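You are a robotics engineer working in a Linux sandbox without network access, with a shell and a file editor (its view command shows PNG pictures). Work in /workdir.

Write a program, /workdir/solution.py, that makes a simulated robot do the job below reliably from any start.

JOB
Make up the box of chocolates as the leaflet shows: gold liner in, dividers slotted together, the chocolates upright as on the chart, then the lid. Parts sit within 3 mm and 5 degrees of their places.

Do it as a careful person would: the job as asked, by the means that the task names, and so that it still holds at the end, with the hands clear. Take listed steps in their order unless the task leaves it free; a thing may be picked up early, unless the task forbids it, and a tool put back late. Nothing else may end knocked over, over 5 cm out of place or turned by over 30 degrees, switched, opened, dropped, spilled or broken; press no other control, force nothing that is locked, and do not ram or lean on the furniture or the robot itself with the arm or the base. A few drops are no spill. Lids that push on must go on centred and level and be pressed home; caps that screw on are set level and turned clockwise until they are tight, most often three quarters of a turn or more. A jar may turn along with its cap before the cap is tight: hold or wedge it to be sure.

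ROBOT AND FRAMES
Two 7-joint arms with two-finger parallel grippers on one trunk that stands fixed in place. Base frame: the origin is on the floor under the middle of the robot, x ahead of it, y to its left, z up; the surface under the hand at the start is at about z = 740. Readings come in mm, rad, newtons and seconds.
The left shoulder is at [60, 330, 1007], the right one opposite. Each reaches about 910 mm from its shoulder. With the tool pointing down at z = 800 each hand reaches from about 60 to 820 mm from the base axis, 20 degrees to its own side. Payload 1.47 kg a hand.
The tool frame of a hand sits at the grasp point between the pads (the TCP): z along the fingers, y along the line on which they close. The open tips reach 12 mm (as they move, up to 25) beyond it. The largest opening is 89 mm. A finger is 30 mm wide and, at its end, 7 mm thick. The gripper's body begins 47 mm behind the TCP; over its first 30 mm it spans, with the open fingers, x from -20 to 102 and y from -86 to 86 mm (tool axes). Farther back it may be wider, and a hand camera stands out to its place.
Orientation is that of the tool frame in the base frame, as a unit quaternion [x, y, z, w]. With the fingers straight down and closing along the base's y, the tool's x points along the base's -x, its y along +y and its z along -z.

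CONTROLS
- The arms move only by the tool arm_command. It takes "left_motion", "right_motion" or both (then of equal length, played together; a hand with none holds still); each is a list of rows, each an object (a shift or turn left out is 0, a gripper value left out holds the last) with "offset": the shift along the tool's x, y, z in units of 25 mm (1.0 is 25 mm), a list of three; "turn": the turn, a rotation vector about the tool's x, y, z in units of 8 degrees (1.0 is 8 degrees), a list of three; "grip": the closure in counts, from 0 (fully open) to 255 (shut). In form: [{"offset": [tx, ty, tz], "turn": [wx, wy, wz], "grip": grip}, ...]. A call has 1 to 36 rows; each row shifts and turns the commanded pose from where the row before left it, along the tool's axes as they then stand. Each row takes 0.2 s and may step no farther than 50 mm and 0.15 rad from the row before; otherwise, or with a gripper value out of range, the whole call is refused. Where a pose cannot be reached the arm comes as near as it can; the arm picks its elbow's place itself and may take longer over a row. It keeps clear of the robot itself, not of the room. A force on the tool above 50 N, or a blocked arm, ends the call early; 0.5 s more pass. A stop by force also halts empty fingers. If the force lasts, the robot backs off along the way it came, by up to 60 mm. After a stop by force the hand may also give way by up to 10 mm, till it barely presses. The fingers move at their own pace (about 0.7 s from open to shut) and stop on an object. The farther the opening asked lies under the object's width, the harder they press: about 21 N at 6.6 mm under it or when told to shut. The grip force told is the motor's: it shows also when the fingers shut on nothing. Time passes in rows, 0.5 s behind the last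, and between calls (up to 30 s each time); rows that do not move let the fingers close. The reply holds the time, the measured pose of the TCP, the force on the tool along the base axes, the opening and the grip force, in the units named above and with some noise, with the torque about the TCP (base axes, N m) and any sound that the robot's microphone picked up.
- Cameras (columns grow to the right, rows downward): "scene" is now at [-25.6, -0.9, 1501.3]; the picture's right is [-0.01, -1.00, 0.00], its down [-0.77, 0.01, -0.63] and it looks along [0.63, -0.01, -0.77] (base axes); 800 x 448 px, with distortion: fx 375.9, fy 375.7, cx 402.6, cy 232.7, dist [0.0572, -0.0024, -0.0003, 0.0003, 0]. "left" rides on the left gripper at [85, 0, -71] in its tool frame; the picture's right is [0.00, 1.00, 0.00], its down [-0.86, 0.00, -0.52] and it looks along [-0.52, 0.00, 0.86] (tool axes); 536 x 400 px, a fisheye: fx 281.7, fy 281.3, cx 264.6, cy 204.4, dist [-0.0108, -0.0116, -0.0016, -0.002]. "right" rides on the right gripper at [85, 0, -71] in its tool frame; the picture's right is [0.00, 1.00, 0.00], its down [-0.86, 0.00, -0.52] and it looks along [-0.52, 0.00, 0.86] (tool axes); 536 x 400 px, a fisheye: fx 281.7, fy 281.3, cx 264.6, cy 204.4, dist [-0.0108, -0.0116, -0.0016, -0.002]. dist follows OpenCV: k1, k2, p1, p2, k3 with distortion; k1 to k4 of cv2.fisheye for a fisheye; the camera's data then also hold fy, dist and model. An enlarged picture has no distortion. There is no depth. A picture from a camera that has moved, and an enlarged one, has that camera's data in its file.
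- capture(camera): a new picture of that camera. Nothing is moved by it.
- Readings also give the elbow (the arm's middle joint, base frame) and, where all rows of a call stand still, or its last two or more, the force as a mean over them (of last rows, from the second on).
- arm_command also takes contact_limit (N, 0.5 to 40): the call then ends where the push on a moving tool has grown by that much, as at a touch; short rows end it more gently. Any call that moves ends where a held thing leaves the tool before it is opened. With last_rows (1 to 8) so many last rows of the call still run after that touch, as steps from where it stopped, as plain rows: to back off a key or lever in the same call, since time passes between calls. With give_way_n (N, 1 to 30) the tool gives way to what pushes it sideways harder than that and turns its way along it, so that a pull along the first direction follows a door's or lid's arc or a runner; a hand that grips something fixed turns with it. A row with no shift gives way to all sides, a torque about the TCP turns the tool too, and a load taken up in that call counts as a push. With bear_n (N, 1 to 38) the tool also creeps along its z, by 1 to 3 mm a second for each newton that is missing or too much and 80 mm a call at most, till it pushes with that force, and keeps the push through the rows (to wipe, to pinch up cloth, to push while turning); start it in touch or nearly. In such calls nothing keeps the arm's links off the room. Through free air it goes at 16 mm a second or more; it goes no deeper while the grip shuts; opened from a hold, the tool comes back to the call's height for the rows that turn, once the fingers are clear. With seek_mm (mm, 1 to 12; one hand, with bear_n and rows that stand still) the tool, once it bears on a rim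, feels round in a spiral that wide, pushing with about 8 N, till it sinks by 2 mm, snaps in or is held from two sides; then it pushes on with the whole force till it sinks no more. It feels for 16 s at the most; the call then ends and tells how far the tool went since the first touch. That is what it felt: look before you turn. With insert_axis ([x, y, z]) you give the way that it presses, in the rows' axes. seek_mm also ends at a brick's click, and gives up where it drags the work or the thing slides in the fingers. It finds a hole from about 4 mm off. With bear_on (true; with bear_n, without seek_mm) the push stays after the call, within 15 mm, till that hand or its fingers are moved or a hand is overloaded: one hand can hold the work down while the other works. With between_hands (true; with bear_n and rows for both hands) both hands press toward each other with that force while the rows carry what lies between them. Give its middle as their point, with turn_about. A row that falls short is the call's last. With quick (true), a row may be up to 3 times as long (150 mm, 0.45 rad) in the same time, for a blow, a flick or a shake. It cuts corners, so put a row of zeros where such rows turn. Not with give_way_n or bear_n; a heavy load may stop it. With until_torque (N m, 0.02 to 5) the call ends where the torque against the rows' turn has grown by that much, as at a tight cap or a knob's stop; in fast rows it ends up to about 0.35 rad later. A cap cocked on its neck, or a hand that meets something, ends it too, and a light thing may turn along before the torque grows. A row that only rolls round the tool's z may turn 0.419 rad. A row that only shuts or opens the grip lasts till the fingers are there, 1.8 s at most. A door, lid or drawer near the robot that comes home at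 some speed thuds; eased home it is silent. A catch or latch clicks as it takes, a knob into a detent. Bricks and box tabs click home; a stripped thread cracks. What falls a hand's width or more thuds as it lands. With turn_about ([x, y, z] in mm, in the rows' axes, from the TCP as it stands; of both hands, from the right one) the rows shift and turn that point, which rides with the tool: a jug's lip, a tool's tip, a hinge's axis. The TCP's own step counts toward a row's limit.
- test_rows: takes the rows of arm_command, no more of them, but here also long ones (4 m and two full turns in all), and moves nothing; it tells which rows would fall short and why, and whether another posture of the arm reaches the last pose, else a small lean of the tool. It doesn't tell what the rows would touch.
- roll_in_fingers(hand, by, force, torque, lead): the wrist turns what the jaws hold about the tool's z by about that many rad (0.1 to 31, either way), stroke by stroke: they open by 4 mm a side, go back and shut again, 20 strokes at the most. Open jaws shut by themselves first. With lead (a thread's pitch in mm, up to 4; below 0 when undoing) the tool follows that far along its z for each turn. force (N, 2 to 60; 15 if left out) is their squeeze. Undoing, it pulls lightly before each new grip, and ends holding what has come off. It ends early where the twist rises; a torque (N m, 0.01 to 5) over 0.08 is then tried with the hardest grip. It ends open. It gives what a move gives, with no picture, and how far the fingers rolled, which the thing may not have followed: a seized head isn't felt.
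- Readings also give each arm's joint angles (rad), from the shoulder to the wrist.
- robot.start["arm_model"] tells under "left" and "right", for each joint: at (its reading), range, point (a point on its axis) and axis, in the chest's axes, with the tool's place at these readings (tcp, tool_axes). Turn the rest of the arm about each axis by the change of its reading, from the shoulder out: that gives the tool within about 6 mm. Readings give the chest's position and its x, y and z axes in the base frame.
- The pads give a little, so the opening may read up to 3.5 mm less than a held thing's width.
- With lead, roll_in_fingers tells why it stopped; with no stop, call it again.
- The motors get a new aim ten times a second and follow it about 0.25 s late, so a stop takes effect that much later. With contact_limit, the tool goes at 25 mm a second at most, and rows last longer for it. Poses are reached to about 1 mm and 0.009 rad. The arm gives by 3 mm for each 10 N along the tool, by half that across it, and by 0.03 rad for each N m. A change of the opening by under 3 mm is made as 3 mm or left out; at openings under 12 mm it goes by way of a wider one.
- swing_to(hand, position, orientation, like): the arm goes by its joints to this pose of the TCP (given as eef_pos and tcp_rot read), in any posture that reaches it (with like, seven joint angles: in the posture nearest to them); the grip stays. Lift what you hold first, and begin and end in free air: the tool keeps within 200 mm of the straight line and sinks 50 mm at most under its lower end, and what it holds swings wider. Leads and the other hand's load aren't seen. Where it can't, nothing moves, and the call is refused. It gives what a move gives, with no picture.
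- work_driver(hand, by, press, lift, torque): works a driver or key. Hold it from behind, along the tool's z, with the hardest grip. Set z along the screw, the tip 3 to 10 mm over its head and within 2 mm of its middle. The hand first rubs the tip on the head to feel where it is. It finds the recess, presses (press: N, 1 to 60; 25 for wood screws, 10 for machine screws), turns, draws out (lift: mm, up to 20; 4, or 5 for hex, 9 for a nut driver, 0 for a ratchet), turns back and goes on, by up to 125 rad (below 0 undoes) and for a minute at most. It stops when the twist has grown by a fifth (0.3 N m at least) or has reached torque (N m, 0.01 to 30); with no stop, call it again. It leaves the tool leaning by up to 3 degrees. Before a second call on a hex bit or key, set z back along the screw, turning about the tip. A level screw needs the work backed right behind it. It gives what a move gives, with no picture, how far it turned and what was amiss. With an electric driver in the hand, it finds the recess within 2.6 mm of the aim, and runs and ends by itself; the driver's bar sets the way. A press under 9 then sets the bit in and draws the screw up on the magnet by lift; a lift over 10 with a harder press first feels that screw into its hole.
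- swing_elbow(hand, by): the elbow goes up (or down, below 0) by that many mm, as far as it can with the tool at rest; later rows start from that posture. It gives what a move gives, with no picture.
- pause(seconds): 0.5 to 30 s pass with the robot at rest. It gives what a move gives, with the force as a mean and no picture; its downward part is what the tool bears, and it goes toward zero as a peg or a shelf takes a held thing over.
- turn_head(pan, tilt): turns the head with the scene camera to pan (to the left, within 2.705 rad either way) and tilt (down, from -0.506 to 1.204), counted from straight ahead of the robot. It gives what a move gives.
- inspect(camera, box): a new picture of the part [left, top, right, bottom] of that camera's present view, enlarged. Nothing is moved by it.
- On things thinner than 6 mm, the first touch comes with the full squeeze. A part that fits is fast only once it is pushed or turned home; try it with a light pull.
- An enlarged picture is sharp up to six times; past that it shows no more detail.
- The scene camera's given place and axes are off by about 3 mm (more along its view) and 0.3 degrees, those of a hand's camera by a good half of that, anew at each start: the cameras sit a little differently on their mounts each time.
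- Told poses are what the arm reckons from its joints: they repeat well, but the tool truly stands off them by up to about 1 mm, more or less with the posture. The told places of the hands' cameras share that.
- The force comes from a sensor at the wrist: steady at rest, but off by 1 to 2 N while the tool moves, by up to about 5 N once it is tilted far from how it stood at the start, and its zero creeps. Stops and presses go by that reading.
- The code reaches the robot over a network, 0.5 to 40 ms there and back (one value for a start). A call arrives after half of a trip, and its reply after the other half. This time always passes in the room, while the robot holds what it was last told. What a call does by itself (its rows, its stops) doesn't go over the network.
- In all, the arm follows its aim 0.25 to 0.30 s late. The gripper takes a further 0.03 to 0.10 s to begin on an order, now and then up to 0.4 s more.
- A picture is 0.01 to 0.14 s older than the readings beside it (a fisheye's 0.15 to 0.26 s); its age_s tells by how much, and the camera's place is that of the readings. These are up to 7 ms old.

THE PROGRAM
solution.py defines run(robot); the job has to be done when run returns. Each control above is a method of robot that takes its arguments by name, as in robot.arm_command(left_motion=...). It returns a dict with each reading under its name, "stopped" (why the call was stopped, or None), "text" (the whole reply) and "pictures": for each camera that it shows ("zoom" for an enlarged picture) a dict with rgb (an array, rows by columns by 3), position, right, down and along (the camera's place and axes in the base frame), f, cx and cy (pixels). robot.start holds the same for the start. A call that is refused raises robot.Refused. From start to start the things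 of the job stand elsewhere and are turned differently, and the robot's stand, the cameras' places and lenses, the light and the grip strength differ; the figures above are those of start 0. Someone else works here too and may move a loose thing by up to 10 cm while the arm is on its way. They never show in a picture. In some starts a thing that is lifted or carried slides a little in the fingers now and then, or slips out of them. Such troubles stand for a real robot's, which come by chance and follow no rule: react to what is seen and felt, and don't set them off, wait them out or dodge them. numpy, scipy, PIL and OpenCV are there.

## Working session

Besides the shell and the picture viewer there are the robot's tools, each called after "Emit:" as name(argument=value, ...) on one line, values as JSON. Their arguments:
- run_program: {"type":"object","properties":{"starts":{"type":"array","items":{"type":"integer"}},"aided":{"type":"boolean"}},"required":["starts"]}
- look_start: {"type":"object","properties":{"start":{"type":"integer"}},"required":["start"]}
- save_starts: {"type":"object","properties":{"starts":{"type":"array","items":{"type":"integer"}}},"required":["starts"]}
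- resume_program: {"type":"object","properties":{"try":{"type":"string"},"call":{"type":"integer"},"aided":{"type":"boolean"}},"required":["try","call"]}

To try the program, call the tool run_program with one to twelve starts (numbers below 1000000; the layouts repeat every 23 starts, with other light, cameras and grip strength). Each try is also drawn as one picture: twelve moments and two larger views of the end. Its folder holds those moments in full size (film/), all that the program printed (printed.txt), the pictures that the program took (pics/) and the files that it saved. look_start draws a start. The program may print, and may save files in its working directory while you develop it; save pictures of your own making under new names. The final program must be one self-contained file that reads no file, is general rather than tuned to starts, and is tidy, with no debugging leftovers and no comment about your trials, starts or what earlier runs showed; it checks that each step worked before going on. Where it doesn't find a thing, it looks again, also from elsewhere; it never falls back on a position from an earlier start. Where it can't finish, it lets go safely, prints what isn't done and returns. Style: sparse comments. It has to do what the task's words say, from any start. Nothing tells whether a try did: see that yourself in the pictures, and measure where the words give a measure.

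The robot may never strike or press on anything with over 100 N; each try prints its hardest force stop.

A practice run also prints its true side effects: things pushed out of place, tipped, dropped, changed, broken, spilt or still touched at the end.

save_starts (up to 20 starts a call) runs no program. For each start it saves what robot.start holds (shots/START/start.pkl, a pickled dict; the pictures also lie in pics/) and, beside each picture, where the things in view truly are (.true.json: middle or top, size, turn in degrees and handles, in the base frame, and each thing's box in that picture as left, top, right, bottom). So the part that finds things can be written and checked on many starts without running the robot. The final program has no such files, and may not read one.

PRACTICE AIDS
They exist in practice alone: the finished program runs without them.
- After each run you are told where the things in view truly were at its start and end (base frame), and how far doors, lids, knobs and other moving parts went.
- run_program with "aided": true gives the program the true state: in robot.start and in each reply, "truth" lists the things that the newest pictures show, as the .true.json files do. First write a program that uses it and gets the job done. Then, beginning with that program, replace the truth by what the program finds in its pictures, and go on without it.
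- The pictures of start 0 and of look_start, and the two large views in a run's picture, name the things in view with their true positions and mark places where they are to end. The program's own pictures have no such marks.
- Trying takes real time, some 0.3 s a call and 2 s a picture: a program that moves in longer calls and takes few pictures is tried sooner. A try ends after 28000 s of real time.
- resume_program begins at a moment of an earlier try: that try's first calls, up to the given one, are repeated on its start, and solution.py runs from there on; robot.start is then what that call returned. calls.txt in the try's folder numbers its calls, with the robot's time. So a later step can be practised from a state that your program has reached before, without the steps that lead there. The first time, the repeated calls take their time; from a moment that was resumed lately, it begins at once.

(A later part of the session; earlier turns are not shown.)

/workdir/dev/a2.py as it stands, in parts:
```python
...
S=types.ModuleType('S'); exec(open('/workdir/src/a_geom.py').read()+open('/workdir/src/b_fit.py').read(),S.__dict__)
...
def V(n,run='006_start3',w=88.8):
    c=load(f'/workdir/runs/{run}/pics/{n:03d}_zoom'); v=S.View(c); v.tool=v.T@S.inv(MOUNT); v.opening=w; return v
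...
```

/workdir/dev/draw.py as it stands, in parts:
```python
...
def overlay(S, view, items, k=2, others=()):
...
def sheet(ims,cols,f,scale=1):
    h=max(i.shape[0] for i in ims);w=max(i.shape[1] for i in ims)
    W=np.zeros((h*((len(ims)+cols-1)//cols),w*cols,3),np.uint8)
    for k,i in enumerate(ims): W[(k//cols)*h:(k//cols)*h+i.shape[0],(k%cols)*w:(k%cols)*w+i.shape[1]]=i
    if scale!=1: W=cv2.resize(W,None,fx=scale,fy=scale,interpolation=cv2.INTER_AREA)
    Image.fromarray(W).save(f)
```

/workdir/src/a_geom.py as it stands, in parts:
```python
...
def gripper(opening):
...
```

```bash
cd /workdir; echo ------; cat src/a_geom.py
```

```text
------
"""Makes up the box of chocolates: liner, dividers, chocolates as on the chart, lid."""
import cv2
import numpy as np
from scipy import ndimage, optimize
from scipy.spatial.transform import Rotation

HANDS = ('left', 'right')
X, Y, Z = np.eye(3)
RANDOM = np.random.default_rng(1)


class Trouble(Exception):
    """A step that did not come off."""


# ---------------------------------------------------------------- geometry

def unit(v):
    v = np.asarray(v, float)
    return v / np.maximum(np.linalg.norm(v, axis=-1, keepdims=True), 1e-12)


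def pose(p=(0, 0, 0), turn=(0, 0, 0)):
    """A 4 x 4 pose from a place and a rotation vector or matrix."""
    T = np.eye(4)
    turn = np.array(turn, float)
    T[:3, :3] = turn if turn.ndim == 2 else cv2.Rodrigues(turn)[0]
    T[:3, 3] = p
    return T


def inv(T):
    return pose(-T[:3, :3].T @ T[:3, 3], T[:3, :3].T)


def apply(T, points):
    return np.asarray(points, float) @ T[:3, :3].T + T[:3, 3]


def shifted(T, by):
    return pose(by) @ T


def turned(T, turn, about):
    return pose(about, turn) @ pose(-np.asarray(about, float)) @ T


def rotvec(T):
    return Rotation.from_matrix(T[:3, :3]).as_rotvec()


def gap(A, B):
    """Distance (mm) and angle (rad) between two poses."""
    return np.linalg.norm(A[:3, 3] - B[:3, 3]), np.linalg.norm(rotvec(inv(A) @ B))


def yaw_of(T):
    return np.arctan2(T[1, 0], T[0, 0])


def angle(a, b):
    return np.arccos(np.clip(unit(a) @ unit(b), -1, 1))


def heading(yaw):
    return np.array([np.cos(yaw), np.sin(yaw), 0.0])


def corners(lo, hi):
    return np.array([[x, y, z] for x in (lo[0], hi[0]) for y in (lo[1], hi[1]) for z in (lo[2], hi[2])], float)


HALF_TURN = pose(turn=np.pi * Z)
DOWN = pose(turn=np.pi * Y)


# ---------------------------------------------------------------- shapes

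class Shape:
    """Blocks (low and high corner) that make up a thing, and the edges that show on it."""

    def __init__(self, blocks, edges=(), colour=None, piece=12.0):
        self.blocks = np.array(blocks, float)
        self.lo, self.hi = self.blocks[:, 0].min(0), self.blocks[:, 1].max(0)
        self.corners = corners(self.lo, self.hi)
        self.colour = colour
        points, along, line = [], [], []
        for index, (a, b) in enumerate(np.array(edges, float).reshape(-1, 2, 3)):
            count = max(1, round(np.linalg.norm(b - a) / piece))
            for i in range(count):
                points.append(a + np.outer((i + np.linspace(0.14, 0.86, 8)) / count, b - a))
                along.append(unit(b - a))
                line.append(index)
        self.points, self.along, self.line = np.array(points), np.array(along), np.array(line)

    def hit(self, T, origin, rays, grow=0.0):
        """How far along each ray the thing begins."""
        o = apply(inv(T), origin)
        d = (rays @ T[:3, :3])[..., None, :]
        d = np.where(abs(d) < 1e-9, 1e-9, d)
        a, b = (self.blocks[:, 0] - grow - o) / d, (self.blocks[:, 1] + grow - o) / d
        near, far = np.minimum(a, b).max(-1), np.maximum(a, b).min(-1)
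        return np.where((near < far) & (near > 0), near, np.inf).min(-1)

    def distance(self, T, points):
        p = apply(inv(T), points)[..., None, :]
        d = np.maximum(self.blocks[:, 0] - p, p - self.blocks[:, 1])
        return (np.linalg.norm(np.maximum(d, 0), axis=-1) + np.minimum(d.max(-1), 0)).min(-1)


def ring(a, b, z):
    c = [(-a, -b, z), (a, -b, z), (a, b, z), (-a, b, z)]
    return [(c[i], c[(i + 1) % 4]) for i in range(4)]


def tray(length, width, height, wall, floor):
    a, b = length / 2, width / 2
    blocks = [((-a, -b, 0), (a, b, floor)),
              ((-a, -b, 0), (a, wall - b, height)), ((-a, b - wall, 0), (a, b, height)),
              ((-a, -b, 0), (wall - a, b, height)), ((a - wall, -b, 0), (a, b, height))]
    return blocks, (ring(a, b, height) + ring(a - wall, b - wall, height)
                    + ring(a, b, 0) + ring(a - wall, b - wall, floor))


def slab(lo, hi):
    c = corners(lo, hi)
    return [(lo, hi)], [(c[i], c[i | k]) for i in range(8) for k in (1, 2, 4) if not i & k]


def tip_reach(opening):
    """How far the finger tips lie beyond the TCP."""
    return np.sqrt(55 ** 2 - (opening / 2 - 9.2) ** 2) - 29.5


def gripper(opening):
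    w, t = opening / 2, tip_reach(opening)
    blocks = [((-22, -52, -80), (22, 52, -46)), ((-40, -46, -150), (40, 46, -66))]
    for s in (-1, 1):
        for x, y0, y1, z0, z1 in ((16, w, w + 7, t - 45, t), (14, w, w + 13, t - 45, t - 17),
                                  (19, w + 2, w + 22, t - 60, t - 36), (19, w / 2 + 2, w / 2 + 48, -60, t - 48)):
            blocks.append(((-x, min(s * y0, s * y1), z0), (x, max(s * y0, s * y1), z1)))
    return Shape(blocks)
```

```bash
cd /workdir; cat src/b_fit.py; echo ------; cat dev/base.py dev/base2.py
```

```text
# ---------------------------------------------------------------- pictures

def lens(cam, local):
    """Pixels of points given in the camera's axes, with the lens's distortion."""
    x, y, z = np.moveaxis(local, -1, 0)
    k = cam['dist']
    if cam['model'] == 'fisheye':
        r = np.maximum(np.hypot(x, y), 1e-9)
        t = np.arctan2(r, z)
        g = t * (1 + k[0] * t ** 2 + k[1] * t ** 4 + k[2] * t ** 6 + k[3] * t ** 8) / r
    else:
        r2 = (x * x + y * y) / z ** 2
        g = (1 + k[0] * r2 + k[1] * r2 ** 2) / z
    return np.stack([cam['f'] * g * x + cam['cx'], cam['fy'] * g * y + cam['cy']], -1)


def camera_pose(cam):
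    u, _, v = np.linalg.svd(np.stack([cam['right'], cam['down'], cam['along']], 1))
    return pose(cam['position'], u @ v)


class View:
    """An enlarged (undistorted) picture; tool and opening are those of the hand that took it."""

    def __init__(self, picture, fix=np.eye(4), tool=None, opening=None):
        self.rgb = picture['rgb'].astype(np.float32)
        self.f, self.centre = picture['f'], np.array([picture['cx'], picture['cy']])
        self.T = camera_pose(picture) @ fix
        self.place = self.T[:3, 3]
        self.size = np.array(self.rgb.shape[1::-1])
        self.tool, self.opening = tool, opening

    def local(self, points):
        return (np.asarray(points, float) - self.place) @ self.T[:3, :3]

    def project(self, points):
        p = self.local(points)
        return self.f * p[..., :2] / np.maximum(p[..., 2:], 1.0) + self.centre

    def rays(self, uv):
        d = (np.asarray(uv, float) - self.centre) / self.f
        return np.concatenate([d, np.ones_like(d[..., :1])], -1) @ self.T[:3, :3].T

    def at_height(self, uv, z):
        d = self.rays(uv)
        return self.place + d * (z - self.place[2]) / d[..., 2:]

    def inside(self, uv, margin=3):
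        return ((uv > margin) & (uv < self.size - 1 - margin)).all(-1)

    def hidden(self, points, grow=2.0):
        """Which points the hand's own fingers cover."""
        if self.tool is None:
            return np.zeros(np.shape(points)[:-1], bool)
        return gripper(self.opening).hit(self.tool, self.place, points - self.place, grow) < 1

    def sample(self, uv, image=None):
        image = self.rgb if image is None else image
        grid = np.asarray(uv, np.float32).reshape(-1, uv.shape[-2], 2)
        out = cv2.remap(image, grid, None, cv2.INTER_LINEAR, borderMode=cv2.BORDER_REPLICATE)
        return out.reshape(uv.shape[:-1] + image.shape[2:])


def tint(rgb, colour):
    """How strongly a colour tends to that of a material; the light's colour only adds a constant."""
    return np.log(rgb + 12) @ np.array(colour, np.float32)


# ---------------------------------------------------------------- fitting a shape's edges to pictures

class Edges:
    """The contrast across each visible piece of a shape's edges, and how a change of pose moves the piece."""

    def __init__(self, view, shape, T, others, reach, tinted):
        points = apply(T, shape.points)
        uv = view.project(points)
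        rays = points - view.place
        seen = view.inside(uv) & (shape.hit(T, view.place, rays, -0.12) > 0.999) & ~view.hidden(points, 1.0 + reach / 3)
        for other, place, margin in others:
            seen &= other.hit(place, view.place, rays, margin) > 0.999
        run = uv[:, -1] - uv[:, 0]
        keep = (seen.sum(1) >= 5) & (np.linalg.norm(run, axis=1) > 2)
        self.count = int(keep.sum())
        if not self.count:
            return
        uv, seen, self.line = uv[keep], seen[keep], shape.line[keep]
        normal = unit(run[keep] @ [[0, 1], [-1, 0]])
        self.mid = (shape.points[keep] * seen[..., None]).sum(1) / seen.sum(1)[:, None]
        mid = apply(T, self.mid)
        self.uv, self.normal = view.project(mid), normal
        slope = np.stack([((view.project(mid + 0.01 * d) - self.uv) * normal).sum(1) for d in T[:3, :3].T], 1) / 0.01
        self.scale = np.linalg.norm(slope, axis=1)
        slope /= self.scale[:, None]
        self.jacobian = np.hstack([slope, np.cross(self.mid, slope)])
        self.step = reach / 30
        offsets = np.arange(-30, 31) * self.step
        across = uv[:, :, None] + (self.scale[:, None] * offsets)[:, None, :, None] * normal[:, None, None]
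        pixel = 1 / np.median(self.scale)
        blur = max(0.6, 0.7 * self.step / pixel)
        profile = view.sample(across, cv2.GaussianBlur(view.rgb, (0, 0), blur))
        profile = (profile * seen[..., None, None]).sum(1) / seen.sum(1)[:, None, None]
        width = 2.5 * np.hypot(blur, 0.7) / (self.scale[:, None] * self.step)
        self.contrast = np.linalg.norm(np.gradient(profile, axis=1), axis=2) * width / (profile.mean((1, 2))[:, None] + 30)
        self.score = self.contrast / (self.contrast + 0.2)
        sides = [np.isfinite(shape.hit(T, view.place, view.rays(self.uv + s * normal * self.scale[:, None])))
                 for s in (-0.3, 0.3)]
        self.outline = sides[1].astype(int) - sides[0]
        if tinted:
            rise = np.gradient(tint(profile, shape.colour), axis=1) * width * self.outline[:, None]
            self.score = np.where(self.outline[:, None] != 0, 2.5 * rise / (abs(rise) + 0.3), 0.6 * self.score)

    def total(self, changes):
        at = np.clip(changes @ self.jacobian.T / self.step + 30, 0, 59.999)
        low, rows = at.astype(int), np.arange(self.count)
        return (self.score[rows, low] * (1 + low - at) + self.score[rows, low + 1] * (at - low)).sum(1)

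    def nearest(self, spread):
        """Offset (mm) and strength of the picture's edge beside each piece."""
        c = self.contrast
        peak = (c[:, 1:-1] > c[:, :-2]) & (c[:, 1:-1] >= c[:, 2:])
        weight = peak * c[:, 1:-1] * np.exp(-0.5 * (np.arange(-29, 30) * self.step / spread) ** 2)
        i, rows = weight.argmax(1) + 1, np.arange(self.count)
        a, b, d = c[rows, i - 1], c[rows, i], c[rows, i + 1]
        offset = (i - 30 + np.clip(0.5 * (a - d) / np.minimum(a - 2 * b + d, -1e-9), -1, 1)) * self.step
        return offset, np.where(weight.max(1) > 0, b / (b + 0.15), 0)


def search(total, spread, rounds=4, count=1500):
    """The change of pose that scores best, from ever tighter samples round the best so far."""
    mean, shape = np.zeros(len(spread)), np.diag(spread)
    best = mean[None]
    for _ in range(rounds):
        tries = np.vstack([best, mean + RANDOM.normal(size=(count, len(spread))) @ shape])
        value = total(tries) - 0.25 * ((tries / spread) ** 2).sum(1)
        best = tries[np.argsort(-value)[:25]]
        mean = best[:3].mean(0)
        shape = 1.2 * np.linalg.cholesky(np.cov(best.T) + np.diag((0.03 * spread) ** 2)).T
    return best[0]


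def fit(views, shape, T, spread, others=()):
    """Fits a shape's pose. spread: how unsure its place (mm) and turn (rad) are, along its own axes.
    Returns the pose and the share of its edges that the pictures bear out."""
    spread = np.array(spread, float)
    lever = np.linalg.norm(shape.hi - shape.lo) / 2
    start, loose = T, spread

    def edges(reach, tinted):
        found = [Edges(view, shape, T, others, reach, tinted) for view in views]
        return [e for e in found if e.count]

    while True:
        size = max(loose[:3].max(), loose[3:].max() * lever)
        found = edges(max(3.5 * size, 2.0), shape.colour is not None and size > 0.6)
        if sum(e.count for e in found) < 4:
            return start, 0.0
        change = search(lambda tries: sum(e.total(tries) for e in found), loose)
        T = T @ pose(change[:3], change[3:])
        if size < 0.6:
            break
        loose = np.minimum(loose, 0.42 * size * np.repeat([1, 1 / lever], 3))
    for near in (0.45, 0.3, 0.3):
        found = edges(1.5, False)
        if not found:
            return start, 0.0
        jacobian = np.vstack([e.jacobian for e in found])
        noise = np.concatenate([np.maximum(0.12, 0.4 / e.scale) for e in found])
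        offset, strength = np.hstack([e.nearest(np.maximum(near, 1 / np.median(e.scale))) for e in found])
        moved = inv(start) @ T
        moved = np.concatenate([moved[:3, 3], rotvec(moved)])
        change = np.zeros(6)
        for _ in range(5):
            miss = (offset - jacobian @ change) / noise
            weight = strength / (1 + miss ** 2 / 2) ** 2 / noise ** 2 / 2
            change = np.linalg.solve((jacobian.T * weight) @ jacobian + np.diag(spread ** -2),
                                     jacobian.T @ (weight * offset) - moved / spread ** 2)
        T = T @ pose(change[:3], change[3:])
    return T, float(np.mean((abs(miss) < 3) & (strength > 0.3)))
------
import numpy as np, cv2, os, time, pickle
from scipy.spatial.transform import Rotation as Rot

def down(yaw=0.0):
    return Rot.from_euler('z', yaw).as_matrix() @ np.diag([-1.0, 1.0, -1.0])

class Bot:
    def __init__(s, robot):
        s.r = robot; s.last = robot.start
    def pose(s, h):
        return np.array(s.last[h+'_eef_pos'], float), Rot.from_quat(s.last[h+'_tcp_rot']).as_matrix()
    def rows(s, h, p, R, step=40., n=None):
        p0, R0 = s.pose(h)
        p = np.array(p, float)
        rv = Rot.from_matrix(R0.T @ R).as_rotvec()
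        if n is None:
            n = int(max(1, np.ceil(np.linalg.norm(p-p0)/step), np.ceil(np.linalg.norm(rv)/0.14)))
        out = []; Rc = R0
        for i in range(n):
            out.append({'offset': (Rc.T @ (p-p0)/n/25).tolist(), 'turn': (np.degrees(rv)/n/8).tolist()})
            Rc = Rc @ Rot.from_rotvec(rv/n).as_matrix()
        return out
    def move(s, h, p, R, grip=None, step=40., **kw):
        rows = s.rows(h, p, R, step)
        if grip is not None: rows[0]['grip'] = grip
        s.last = s.r.arm_command(**{h+'_motion': rows}, **kw)
        q, Q = s.pose(h)
        print('move', h, np.round(p,1), 'err', np.round(q-p,2), np.round(Rot.from_matrix(Q@R.T).as_rotvec(),4), 't', s.last['time_s'], 'F', s.last[h+'_contact_force'], 'w', s.last[h+'_gripper_width'], s.last['stopped'], list(s.last.get('pictures',{})))
        return s.last
    def grip(s, h, g, n=1):
        s.last = s.r.arm_command(**{h+'_motion': [{'grip': g}]*n})
        print('grip', h, g, s.last[h+'_gripper_width'], s.last[h+'_finger_force'], s.last['time_s'])
        return s.last

def project(cam, P):
    d = np.asarray(P, float) - cam['position']
    x, y, z = d @ cam['right'], d @ cam['down'], d @ cam['along']
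    model = cam.get('model')
    if model == 'fisheye':
        r = np.hypot(x, y); t = np.arctan2(r, z); k = cam['dist']
        s = t * (1 + k[0]*t**2 + k[1]*t**4 + k[2]*t**6 + k[3]*t**8) / np.maximum(r, 1e-9)
        u, v = x*s, y*s
    else:
        u, v = x/z, y/z
        if model == 'radial':
            k = cam['dist']; r2 = u*u+v*v; g = 1+k[0]*r2+k[1]*r2*r2+k[4]*r2**3
            u, v = u*g+2*k[2]*u*v+k[3]*(r2+2*u*u), v*g+k[2]*(r2+2*v*v)+2*k[3]*u*v
    return np.stack([cam['f']*u+cam['cx'], cam.get('fy', cam['f'])*v+cam['cy']], -1)

def zoom(robot, h, cam, pts):
    uv = project(cam, pts)
    lo, hi = np.maximum(uv.min(0), 0), np.minimum(uv.max(0), [535, 399])
    return robot.inspect(camera=h, box=[int(lo[0]), int(lo[1]), int(hi[0])+1, int(hi[1])+1])['pictures']['zoom']

def cube(c, s):
    return np.array(c)+np.array([[a,b,d] for a in (-1,1) for b in (-1,1) for d in (-1,1)])*np.array(s)/2

def tilt(R, az, ang):
    return Rot.from_rotvec(np.array([np.sin(az), -np.cos(az), 0])*ang).as_matrix() @ R

def handcam(b, h):
    p, R = b.pose(h); c = dict(b.r.start['pictures'][h])
    c['position'] = p + R @ [85, 0, -71]; c['right'] = R @ [0,1,0]; c['down'] = R @ [-.8565,0,-.5163]; c['along'] = R @ [-.5163,0,.8565]
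    return c

class Bot2(Bot):
    def __init__(s, robot):
        super().__init__(robot); s.cmd = {h: s.pose(h) for h in ('left','right')}
    def rows(s, h, p, R, step=40., n=None):
        p0, R0 = s.cmd[h]; p = np.array(p, float)
        rv = Rot.from_matrix(R0.T @ R).as_rotvec()
        if n is None:
            n = int(max(1, np.ceil(np.linalg.norm(p-p0)/step), np.ceil(np.linalg.norm(rv)/0.14)))
        out = []; Rc = R0
        for i in range(n):
            out.append({'offset': (Rc.T @ (p-p0)/n/25).tolist(), 'turn': (np.degrees(rv)/n/8).tolist()})
            Rc = Rc @ Rot.from_rotvec(rv/n).as_matrix()
        s.cmd[h] = (p, R)
        return out
    def move(s, h, p, R, **kw):
        r = super().move(h, p, R, **kw)
        if r['stopped']:
            print(r['text'].split('\n')[0], '|', r['text'].split('\n')[-1]); s.cmd[h] = s.pose(h)
        return r
```

```bash
cd /workdir; cat dev/util.py dev/draw.py dev/a2.py dev/mont.py dev/tt.py dev/kin.py; ls dev runs shots
```

```text
import json, numpy as np, cv2, glob
from PIL import Image
def load(f):
    f=f.replace('.png','').replace('.json','')
    c=json.load(open(f+'.json'))
    for k in ('position','right','down','along','dist'):
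        if k in c: c[k]=np.array(c[k],float)
    c['rgb']=np.array(Image.open(f+'.png').convert('RGB'))
    return c
import numpy as np, cv2
from PIL import Image
def overlay(S, view, items, k=2, others=()):
    im=cv2.resize(view.rgb,None,fx=k,fy=k,interpolation=cv2.INTER_CUBIC).clip(0,255).astype(np.uint8).copy()
    for shape,T in items:
        if not len(shape.points):
            for b in shape.blocks:
                c=view.project(S.apply(T,S.corners(*b)))*k+(k-1)/2
                for i in range(8):
                    for m in (1,2,4):
                        if not i&m: cv2.line(im,tuple(c[i].astype(int)),tuple(c[i|m].astype(int)),(0,255,0),1)
            continue
        P=S.apply(T,shape.points); ok=(shape.hit(T,view.place,P-view.place,-.12)>.999)&~view.hidden(P,1)
        for o,p,m in others: ok&=o.hit(p,view.place,P-view.place,m)>.999
        for u in (view.project(P)*k+(k-1)/2)[ok]:
            x,y=int(round(u[0])),int(round(u[1]))
            if 0<=x<im.shape[1] and 0<=y<im.shape[0]: im[y,x]=(0,255,255); im[y,min(x+1,im.shape[1]-1)]=(0,0,255)
    return im
def sheet(ims,cols,f,scale=1):
    h=max(i.shape[0] for i in ims);w=max(i.shape[1] for i in ims)
    W=np.zeros((h*((len(ims)+cols-1)//cols),w*cols,3),np.uint8)
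    for k,i in enumerate(ims): W[(k//cols)*h:(k//cols)*h+i.shape[0],(k%cols)*w:(k%cols)*w+i.shape[1]]=i
    if scale!=1: W=cv2.resize(W,None,fx=scale,fy=scale,interpolation=cv2.INTER_AREA)
    Image.fromarray(W).save(f)
import sys; sys.path.insert(0,'/workdir/dev')
from util import *; from draw import *
import types,time
S=types.ModuleType('S'); exec(open('/workdir/src/a_geom.py').read()+open('/workdir/src/b_fit.py').read(),S.__dict__)
from scipy import optimize
np.set_printoptions(precision=2,suppress=True,linewidth=200)
MOUNT=S.pose([85,0,-71],np.array([[0,1,0],[-.8565,0,-.5163],[-.5163,0,.8565]]).T)
def V(n,run='006_start3',w=88.8):
    c=load(f'/workdir/runs/{run}/pics/{n:03d}_zoom'); v=S.View(c); v.tool=v.T@S.inv(MOUNT); v.opening=w; return v
def dims(views,make,d0,T0,colour,free):
    d=np.array(d0,float); Ts=[T0]*len(views)
    for it in range(5):
        sh=S.Shape(*make(d),colour); rows=[];rhs=[];ws=[]
        for i,v in enumerate(views):
            Ts[i],q=S.fit([v],sh,Ts[i],[3,3,2,.01,.01,.02] if it==0 else [.5,.5,.5,.005,.005,.005])
            e=S.Edges(v,sh,Ts[i],(),2.5,False); off,st=e.nearest(0.9 if it<2 else .4)
            J=np.zeros((e.count,len(free)+6*len(views))); J[:,len(free)+6*i:len(free)+6*i+6]=e.jacobian
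            E0=np.array(make(d)[1],float)
            for k,f in enumerate(free):
                d2=d.copy(); d2[f]+=.01; dE=(np.array(make(d2)[1],float)-E0).mean(1)/.01
                J[:,k]=(dE[e.line]*e.jacobian[:,:3]).sum(1)
            rows.append(J);rhs.append(off);ws.append(st)
            if it==4: print(Ts[i][:3,3],np.degrees(S.rotvec(Ts[i])),q,{int(l):round(float(np.median(off[e.line==l])),2) for l in set(e.line)})
        J=np.vstack(rows);r=np.concatenate(rhs);w=np.concatenate(ws);x=np.zeros(J.shape[1])
        for _ in range(8):
            W=w/(1+((r-J@x)/.3)**2)**2; x=np.linalg.solve((J.T*W)@J+1e-3*np.eye(len(x)),J.T@(W*r))
        d[free]+=x[:len(free)]; print(d)
    return [overlay(S,v,[(sh,T)],1) for v,T in zip(views,Ts)]
if __name__=='__main__':
    t=time.time()
    a=dims([V(n) for n in (67,69,72)],lambda d:S.tray(*d),[178,136,13,3,2.5],S.pose([585,-70,748],[0,0,-np.pi/2]),(1,-1,0),[1,2,3,4])
    a+=dims([V(n) for n in (76,79,83)],lambda d:S.tray(*d),[170,128,21,1.5,1.5],S.pose([737,180,748],[0,0,-np.pi/2]),(.5,.5,-1),[1,2,3,4])
    print(time.time()-t)
    sheet(a,3,'/workdir/dev/m1.png')
import sys
from PIL import Image, ImageDraw
out,cols=sys.argv[1],int(sys.argv[2]); fs=sys.argv[3:]
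ims=[Image.open(f).convert('RGB') for f in fs]
w=max(i.width for i in ims);h=max(i.height for i in ims)
W=Image.new('RGB',(w*cols,h*((len(ims)+cols-1)//cols)))
for k,i in enumerate(ims):
    W.paste(i,((k%cols)*w,(k//cols)*h)); ImageDraw.Draw(W).text(((k%cols)*w+3,(k//cols)*h+3),fs[k].split('/')[-1],fill=(0,255,255))
W.save(out)
import json,sys,glob
for s in map(int,sys.argv[1:]):
    seen={}
    for f in glob.glob(f'shots/{s}/pics/*.true.json'):
        for t in json.load(open(f))['things']:
            seen[(t['name'],tuple(t['centre']))]=t
    print('== start',s)
    for k in sorted(seen):
        t=seen[k]
        print('  %-24s'%t['name'],t['centre'],t['size'],'yaw',t['yaw'],'tilt',t['tilt'],t['foot_top_z'],{a:b for a,b in t.items() if a not in('name','centre','size','yaw','tilt','foot_top_z','box')} or '')
import numpy as np, pickle
from scipy.spatial.transform import Rotation as Rot
st=pickle.load(open('/workdir/shots/0/start.pkl','rb'))
for h in ('left','right'):
    m=st['arm_model'][h]
    pts=np.array(m['point']);ax=np.array(m['axis']);ax/=np.linalg.norm(ax,axis=1)[:,None];at=np.array(m['at'])
    tcp=np.array(m['tcp']);R=np.array(m['tool_axes']).T
    # zero configuration
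    for i in range(6,-1,-1):
        Q=Rot.from_rotvec(-ax[i]*at[i]).as_matrix()
        pts[i+1:]=(pts[i+1:]-pts[i])@Q.T+pts[i]; ax[i+1:]=ax[i+1:]@Q.T; tcp=Q@(tcp-pts[i])+pts[i]; R=Q@R
    np.set_printoptions(precision=3,suppress=True)
    print(h);print(np.c_[pts,ax]);print(tcp);print(R)
dev:
a1.py
a2.py
a3.py
a4.py
a5.py
base.py
base2.py
draw.py
e1.py
e2.py
e3.py
e4.py
e5.py
e6.py
e7.py
kin.py
m1.png
m2.png
m3.png
mont.py
ov0.png
ov1.png
ov2.png
ov3.png
tt.py
tt2.py
util.py

runs:
002_start1
004_start0
005_start23
005_start24
005_start25
006_start3
007_start3
008_start3
009_start3
010_start3

shots:
0
1
10
11
12
13
14
15
16
17
18
19
2
20
21
22
3
4
5
6
7
8
9
```

View /workdir/start0/pics/000_scene.png

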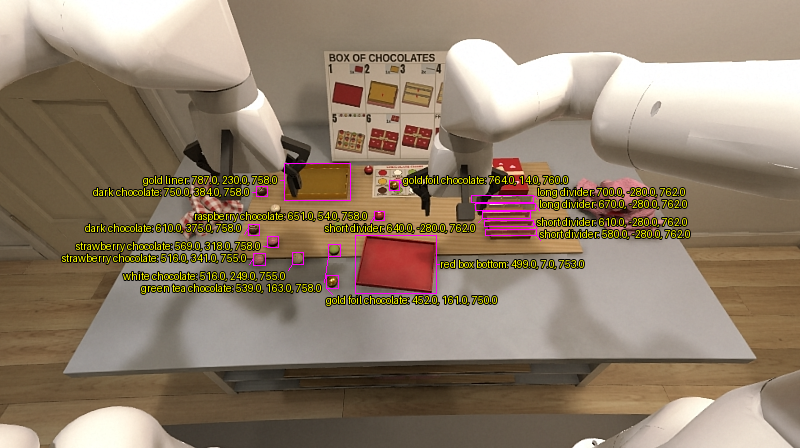

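```bash
cd /workdir; python3 dev/mont.py dev/m1.png 2 runs/005_start23/pics/00[4-9]_zoom.png; ls runs/005_start23/pics runs/006_start3/pics | head -150 | tr '\n' ' '; cat dev/e3.py | head -60
```

```text
runs/005_start23/pics: 000_left.json 000_left.png 000_right.json 000_right.png 000_scene.json 000_scene.png 003_scene.json 003_scene.png 004_zoom.json 004_zoom.png 005_zoom.json 005_zoom.png 006_zoom.json 006_zoom.png 007_zoom.json 007_zoom.png 008_zoom.json 008_zoom.png 009_zoom.json 009_zoom.png  runs/006_start3/pics: 000_left.json 000_left.png 000_right.json 000_right.png 000_scene.json 000_scene.png 004_zoom.json 004_zoom.png 007_zoom.json 007_zoom.png 009_zoom.json 009_zoom.png 011_zoom.json 011_zoom.png 013_zoom.json 013_zoom.png 050_zoom.json 050_zoom.png 051_zoom.json 051_zoom.png 052_zoom.json 052_zoom.png 054_zoom.json 054_zoom.png 056_zoom.json 056_zoom.png 057_zoom.json 057_zoom.png 060_zoom.json 060_zoom.png 061_zoom.json 061_zoom.png 063_zoom.json 063_zoom.png 064_zoom.json 064_zoom.png 067_zoom.json 067_zoom.png 069_zoom.json 069_zoom.png 072_zoom.json 072_zoom.png 076_zoom.json 076_zoom.png 077_zoom.json 077_zoom.png 079_zoom.json 079_zoom.png 080_zoom.json 080_zoom.png 083_zoom.json 083_zoom.png 084_zoom.json 084_zoom.png 088_zoom.json 088_zoom.png 089_zoom.json 089_zoom.png 091_zoom.json 091_zoom.png 092_zoom.json 092_zoom.png 094_zoom.json 094_zoom.png 096_zoom.json 096_zoom.png def run(robot):
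    import sys
    sys.stdout = open('log.txt','w')
    b = Bot(robot)
    Z = lambda h, c, s: zoom(robot, h, handcam(b, h), cube(c, s))
    b.move('right', [400,-330,900], down(0))
    b.move('left', [400,400,900], down(0))
    # fingers
    for g in (0, 100, 170, 215, 250):
        b.grip('right', g, 2)
        robot.inspect(camera='right', box=[110,190,420,400] if g<150 else [190,200,340,350])
    # small moves
    for d in ([.2,0,0],[.2,0,0],[.2,0,0],[.5,0,0],[-.2,0,0],[-.2,0,0],[-.5,0,0],[0,.3,0],[0,.3,0],[0,-.3,0],[0,-.3,0],[0,0,.3],[0,0,.3],[0,0,-.3],[0,0,0],[0,0,0],[0,2,0],[0,-2,0],[2,0,0],[-2,0,0]):
        b.last = robot.arm_command(right_motion=[{'offset': [v/25 for v in d]}])
        print(d, b.last['right_eef_pos'], b.last['right_tcp_rot'], b.last['right_joint angles'], b.last['time_s'])
    for d in (.1,.1,.1,.3,-.1,-.1,-.3,1,-1):
        b.last = robot.arm_command(right_motion=[{'turn': [0,0,d/8]}])
        print(d, b.last['right_eef_pos'], b.last['right_tcp_rot'], b.last['right_joint angles'], b.last['time_s'])
    b.grip('right', 0)
    # dividers, lid
    b.move('right', [560,-330,815], down(0))
    Z('right', [530,-330,762],[20,130,20]); Z('right', [620,-330,762],[20,170,20]); Z('right',[620,-290,765],[10,20,20])
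    b.move('right', [560,-230,815], down(0))
    Z('right', [530,-330,762],[20,130,20])
    b.move('right', [740,-330,850], down(0))
    Z('right', [735,-333,770],[150,190,30]); Z('right',[735,-333,775],[40,80,30])
    b.move('right', [730,-330,850], down(-np.pi/2))
    Z('right', [735,-333,770],[150,190,30]); Z('right',[735,-333,775],[40,80,30])
    b.move('right', [680,-330,850], down(-np.pi))
    Z('right', [735,-333,770],[150,190,30]); Z('right',[735,-333,775],[40,80,30])
    b.move('right', [585,-70,830], down(-np.pi))
    Z('right', [585,-70,755],[146,188,15])
    b.move('right', [585,-70,830], down(-np.pi/2))
    Z('right', [585,-70,755],[146,188,15])
    b.move('right', [585,-70,830], down(0))
    Z('right', [585,-70,755],[146,188,15])
    b.move('right', [400,-330,900], down(0))
    # liner
    b.move('left', [737,180,840], down(0))
    Z('left', [737,180,758],[138,180,22]); Z('left', [716,262,758],[20,20,24])
    b.move('left', [716,180,810], down(np.pi/2))
    Z('left', [737,180,758],[138,180,22]); Z('left', [716,98,758],[20,20,24])
    b.move('left', [660,180,840], down(np.pi))
    Z('left', [737,180,758],[138,180,22]); Z('left', [716,98,758],[20,20,24])
    b.move('left', [600,180,850], down(0))
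    b.move('left', [569,177,800], down(0))
    Z('left', [569,177,758],[30,30,24]); Z('left', [513,155,758],[30,30,24])
    b.move('left', [480,177,800], down(0))
    Z('left', [569,177,758],[30,30,24]); Z('left', [513,155,758],[30,30,24])
    b.move('left', [423,40,810], down(0))
    Z('left', [423,12,753],[36,36,30])
    b.move('left', [330,40,810], down(0))
    Z('left', [423,12,753],[36,36,30])
    sys.stdout.flush()
```

View /workdir/dev/m1.png

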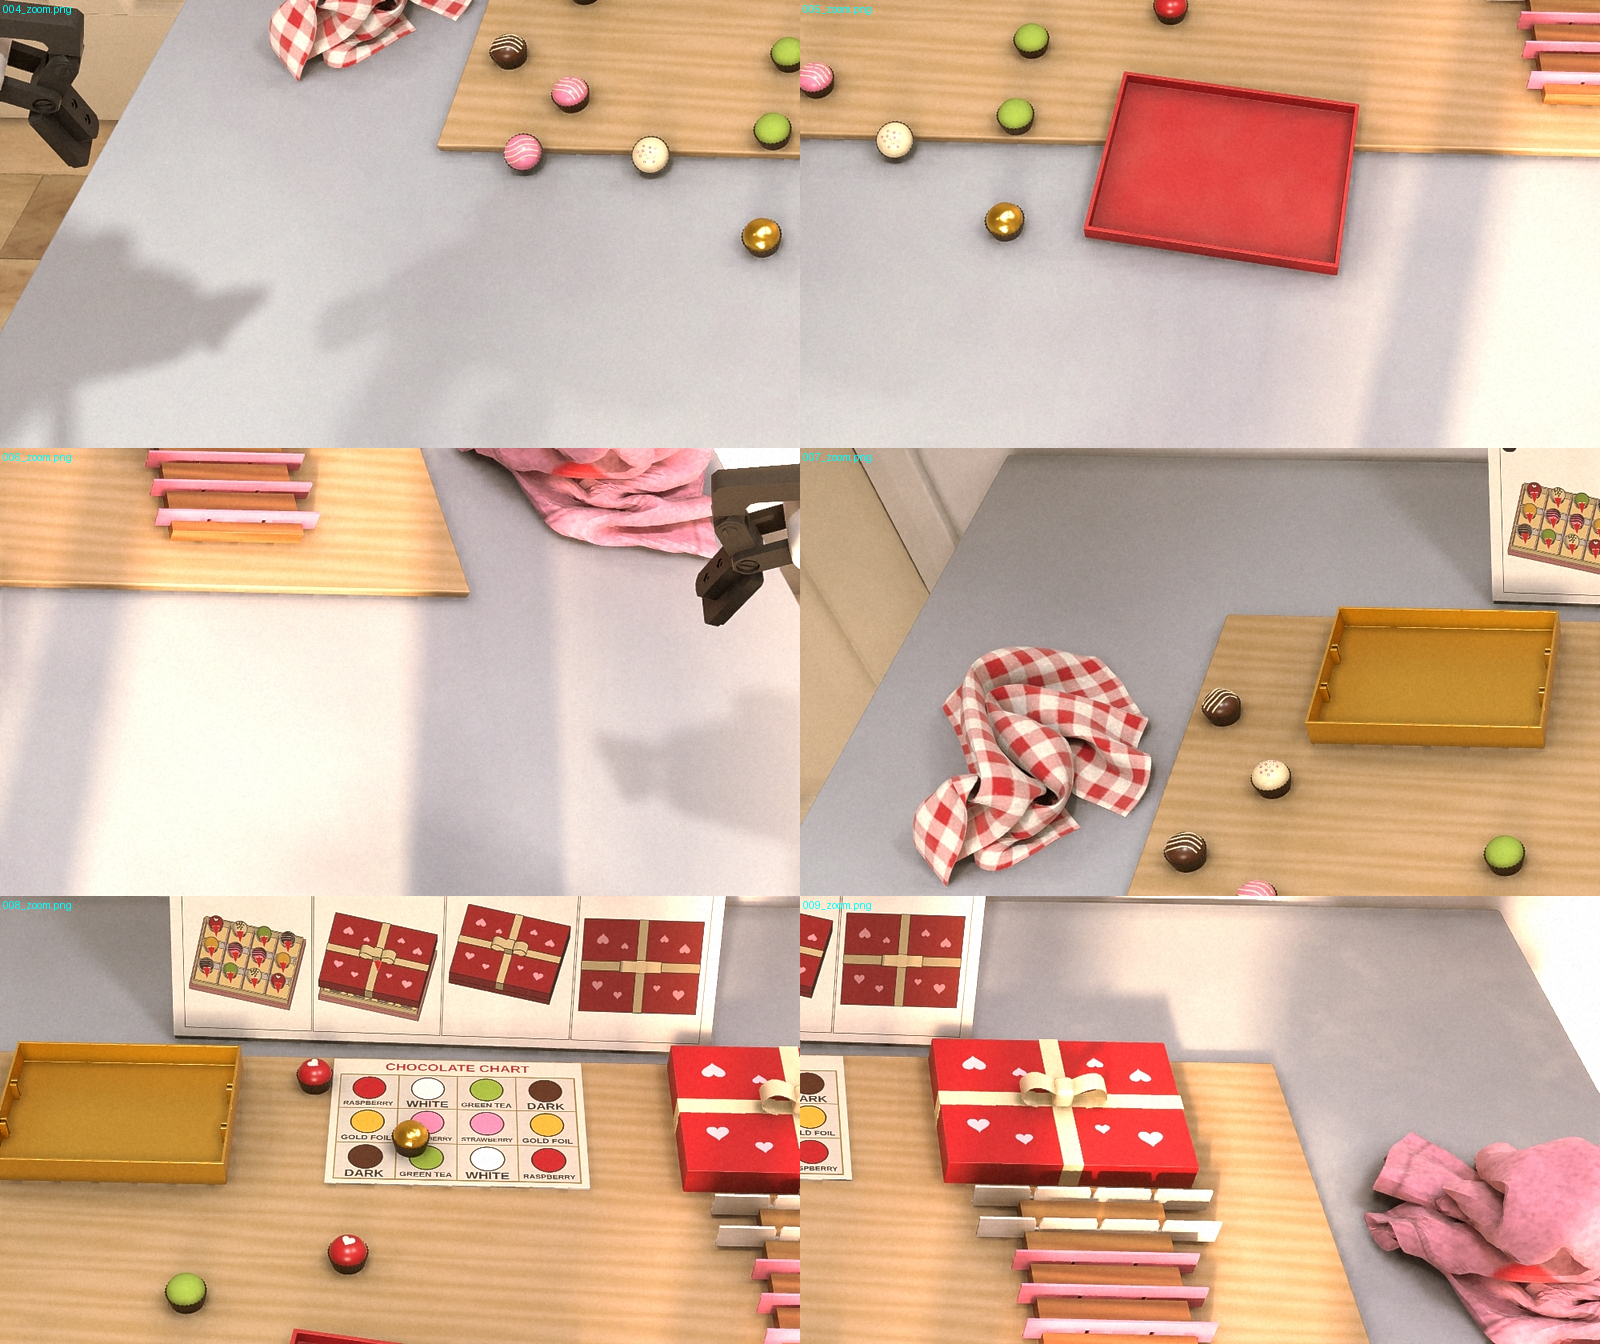

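```bash
cd /workdir; cat > dev/a6.py <<'E'
from a2 import *
ims=[]
for n,w in ((4,88.8),(7,54.1),(9,29.4),(13,1.3)):
    v=V(n,w=w); print(v.f,v.size)
    ims.append(overlay(S,v,[(S.gripper(w),v.tool)],1))
for n in (50,52,56,57,61,64):
    ims.append(V(n).rgb.astype(np.uint8))
for n in (88,91): ims.append(V(n).rgb.astype(np.uint8))
sheet(ims,4,'/workdir/dev/m1.png',0.9)
E
cd dev; python3 a6.py
```

```text
340.5 [536 536]
340.5 [536 536]
884.7 [536 536]
884.7 [536 536]
```

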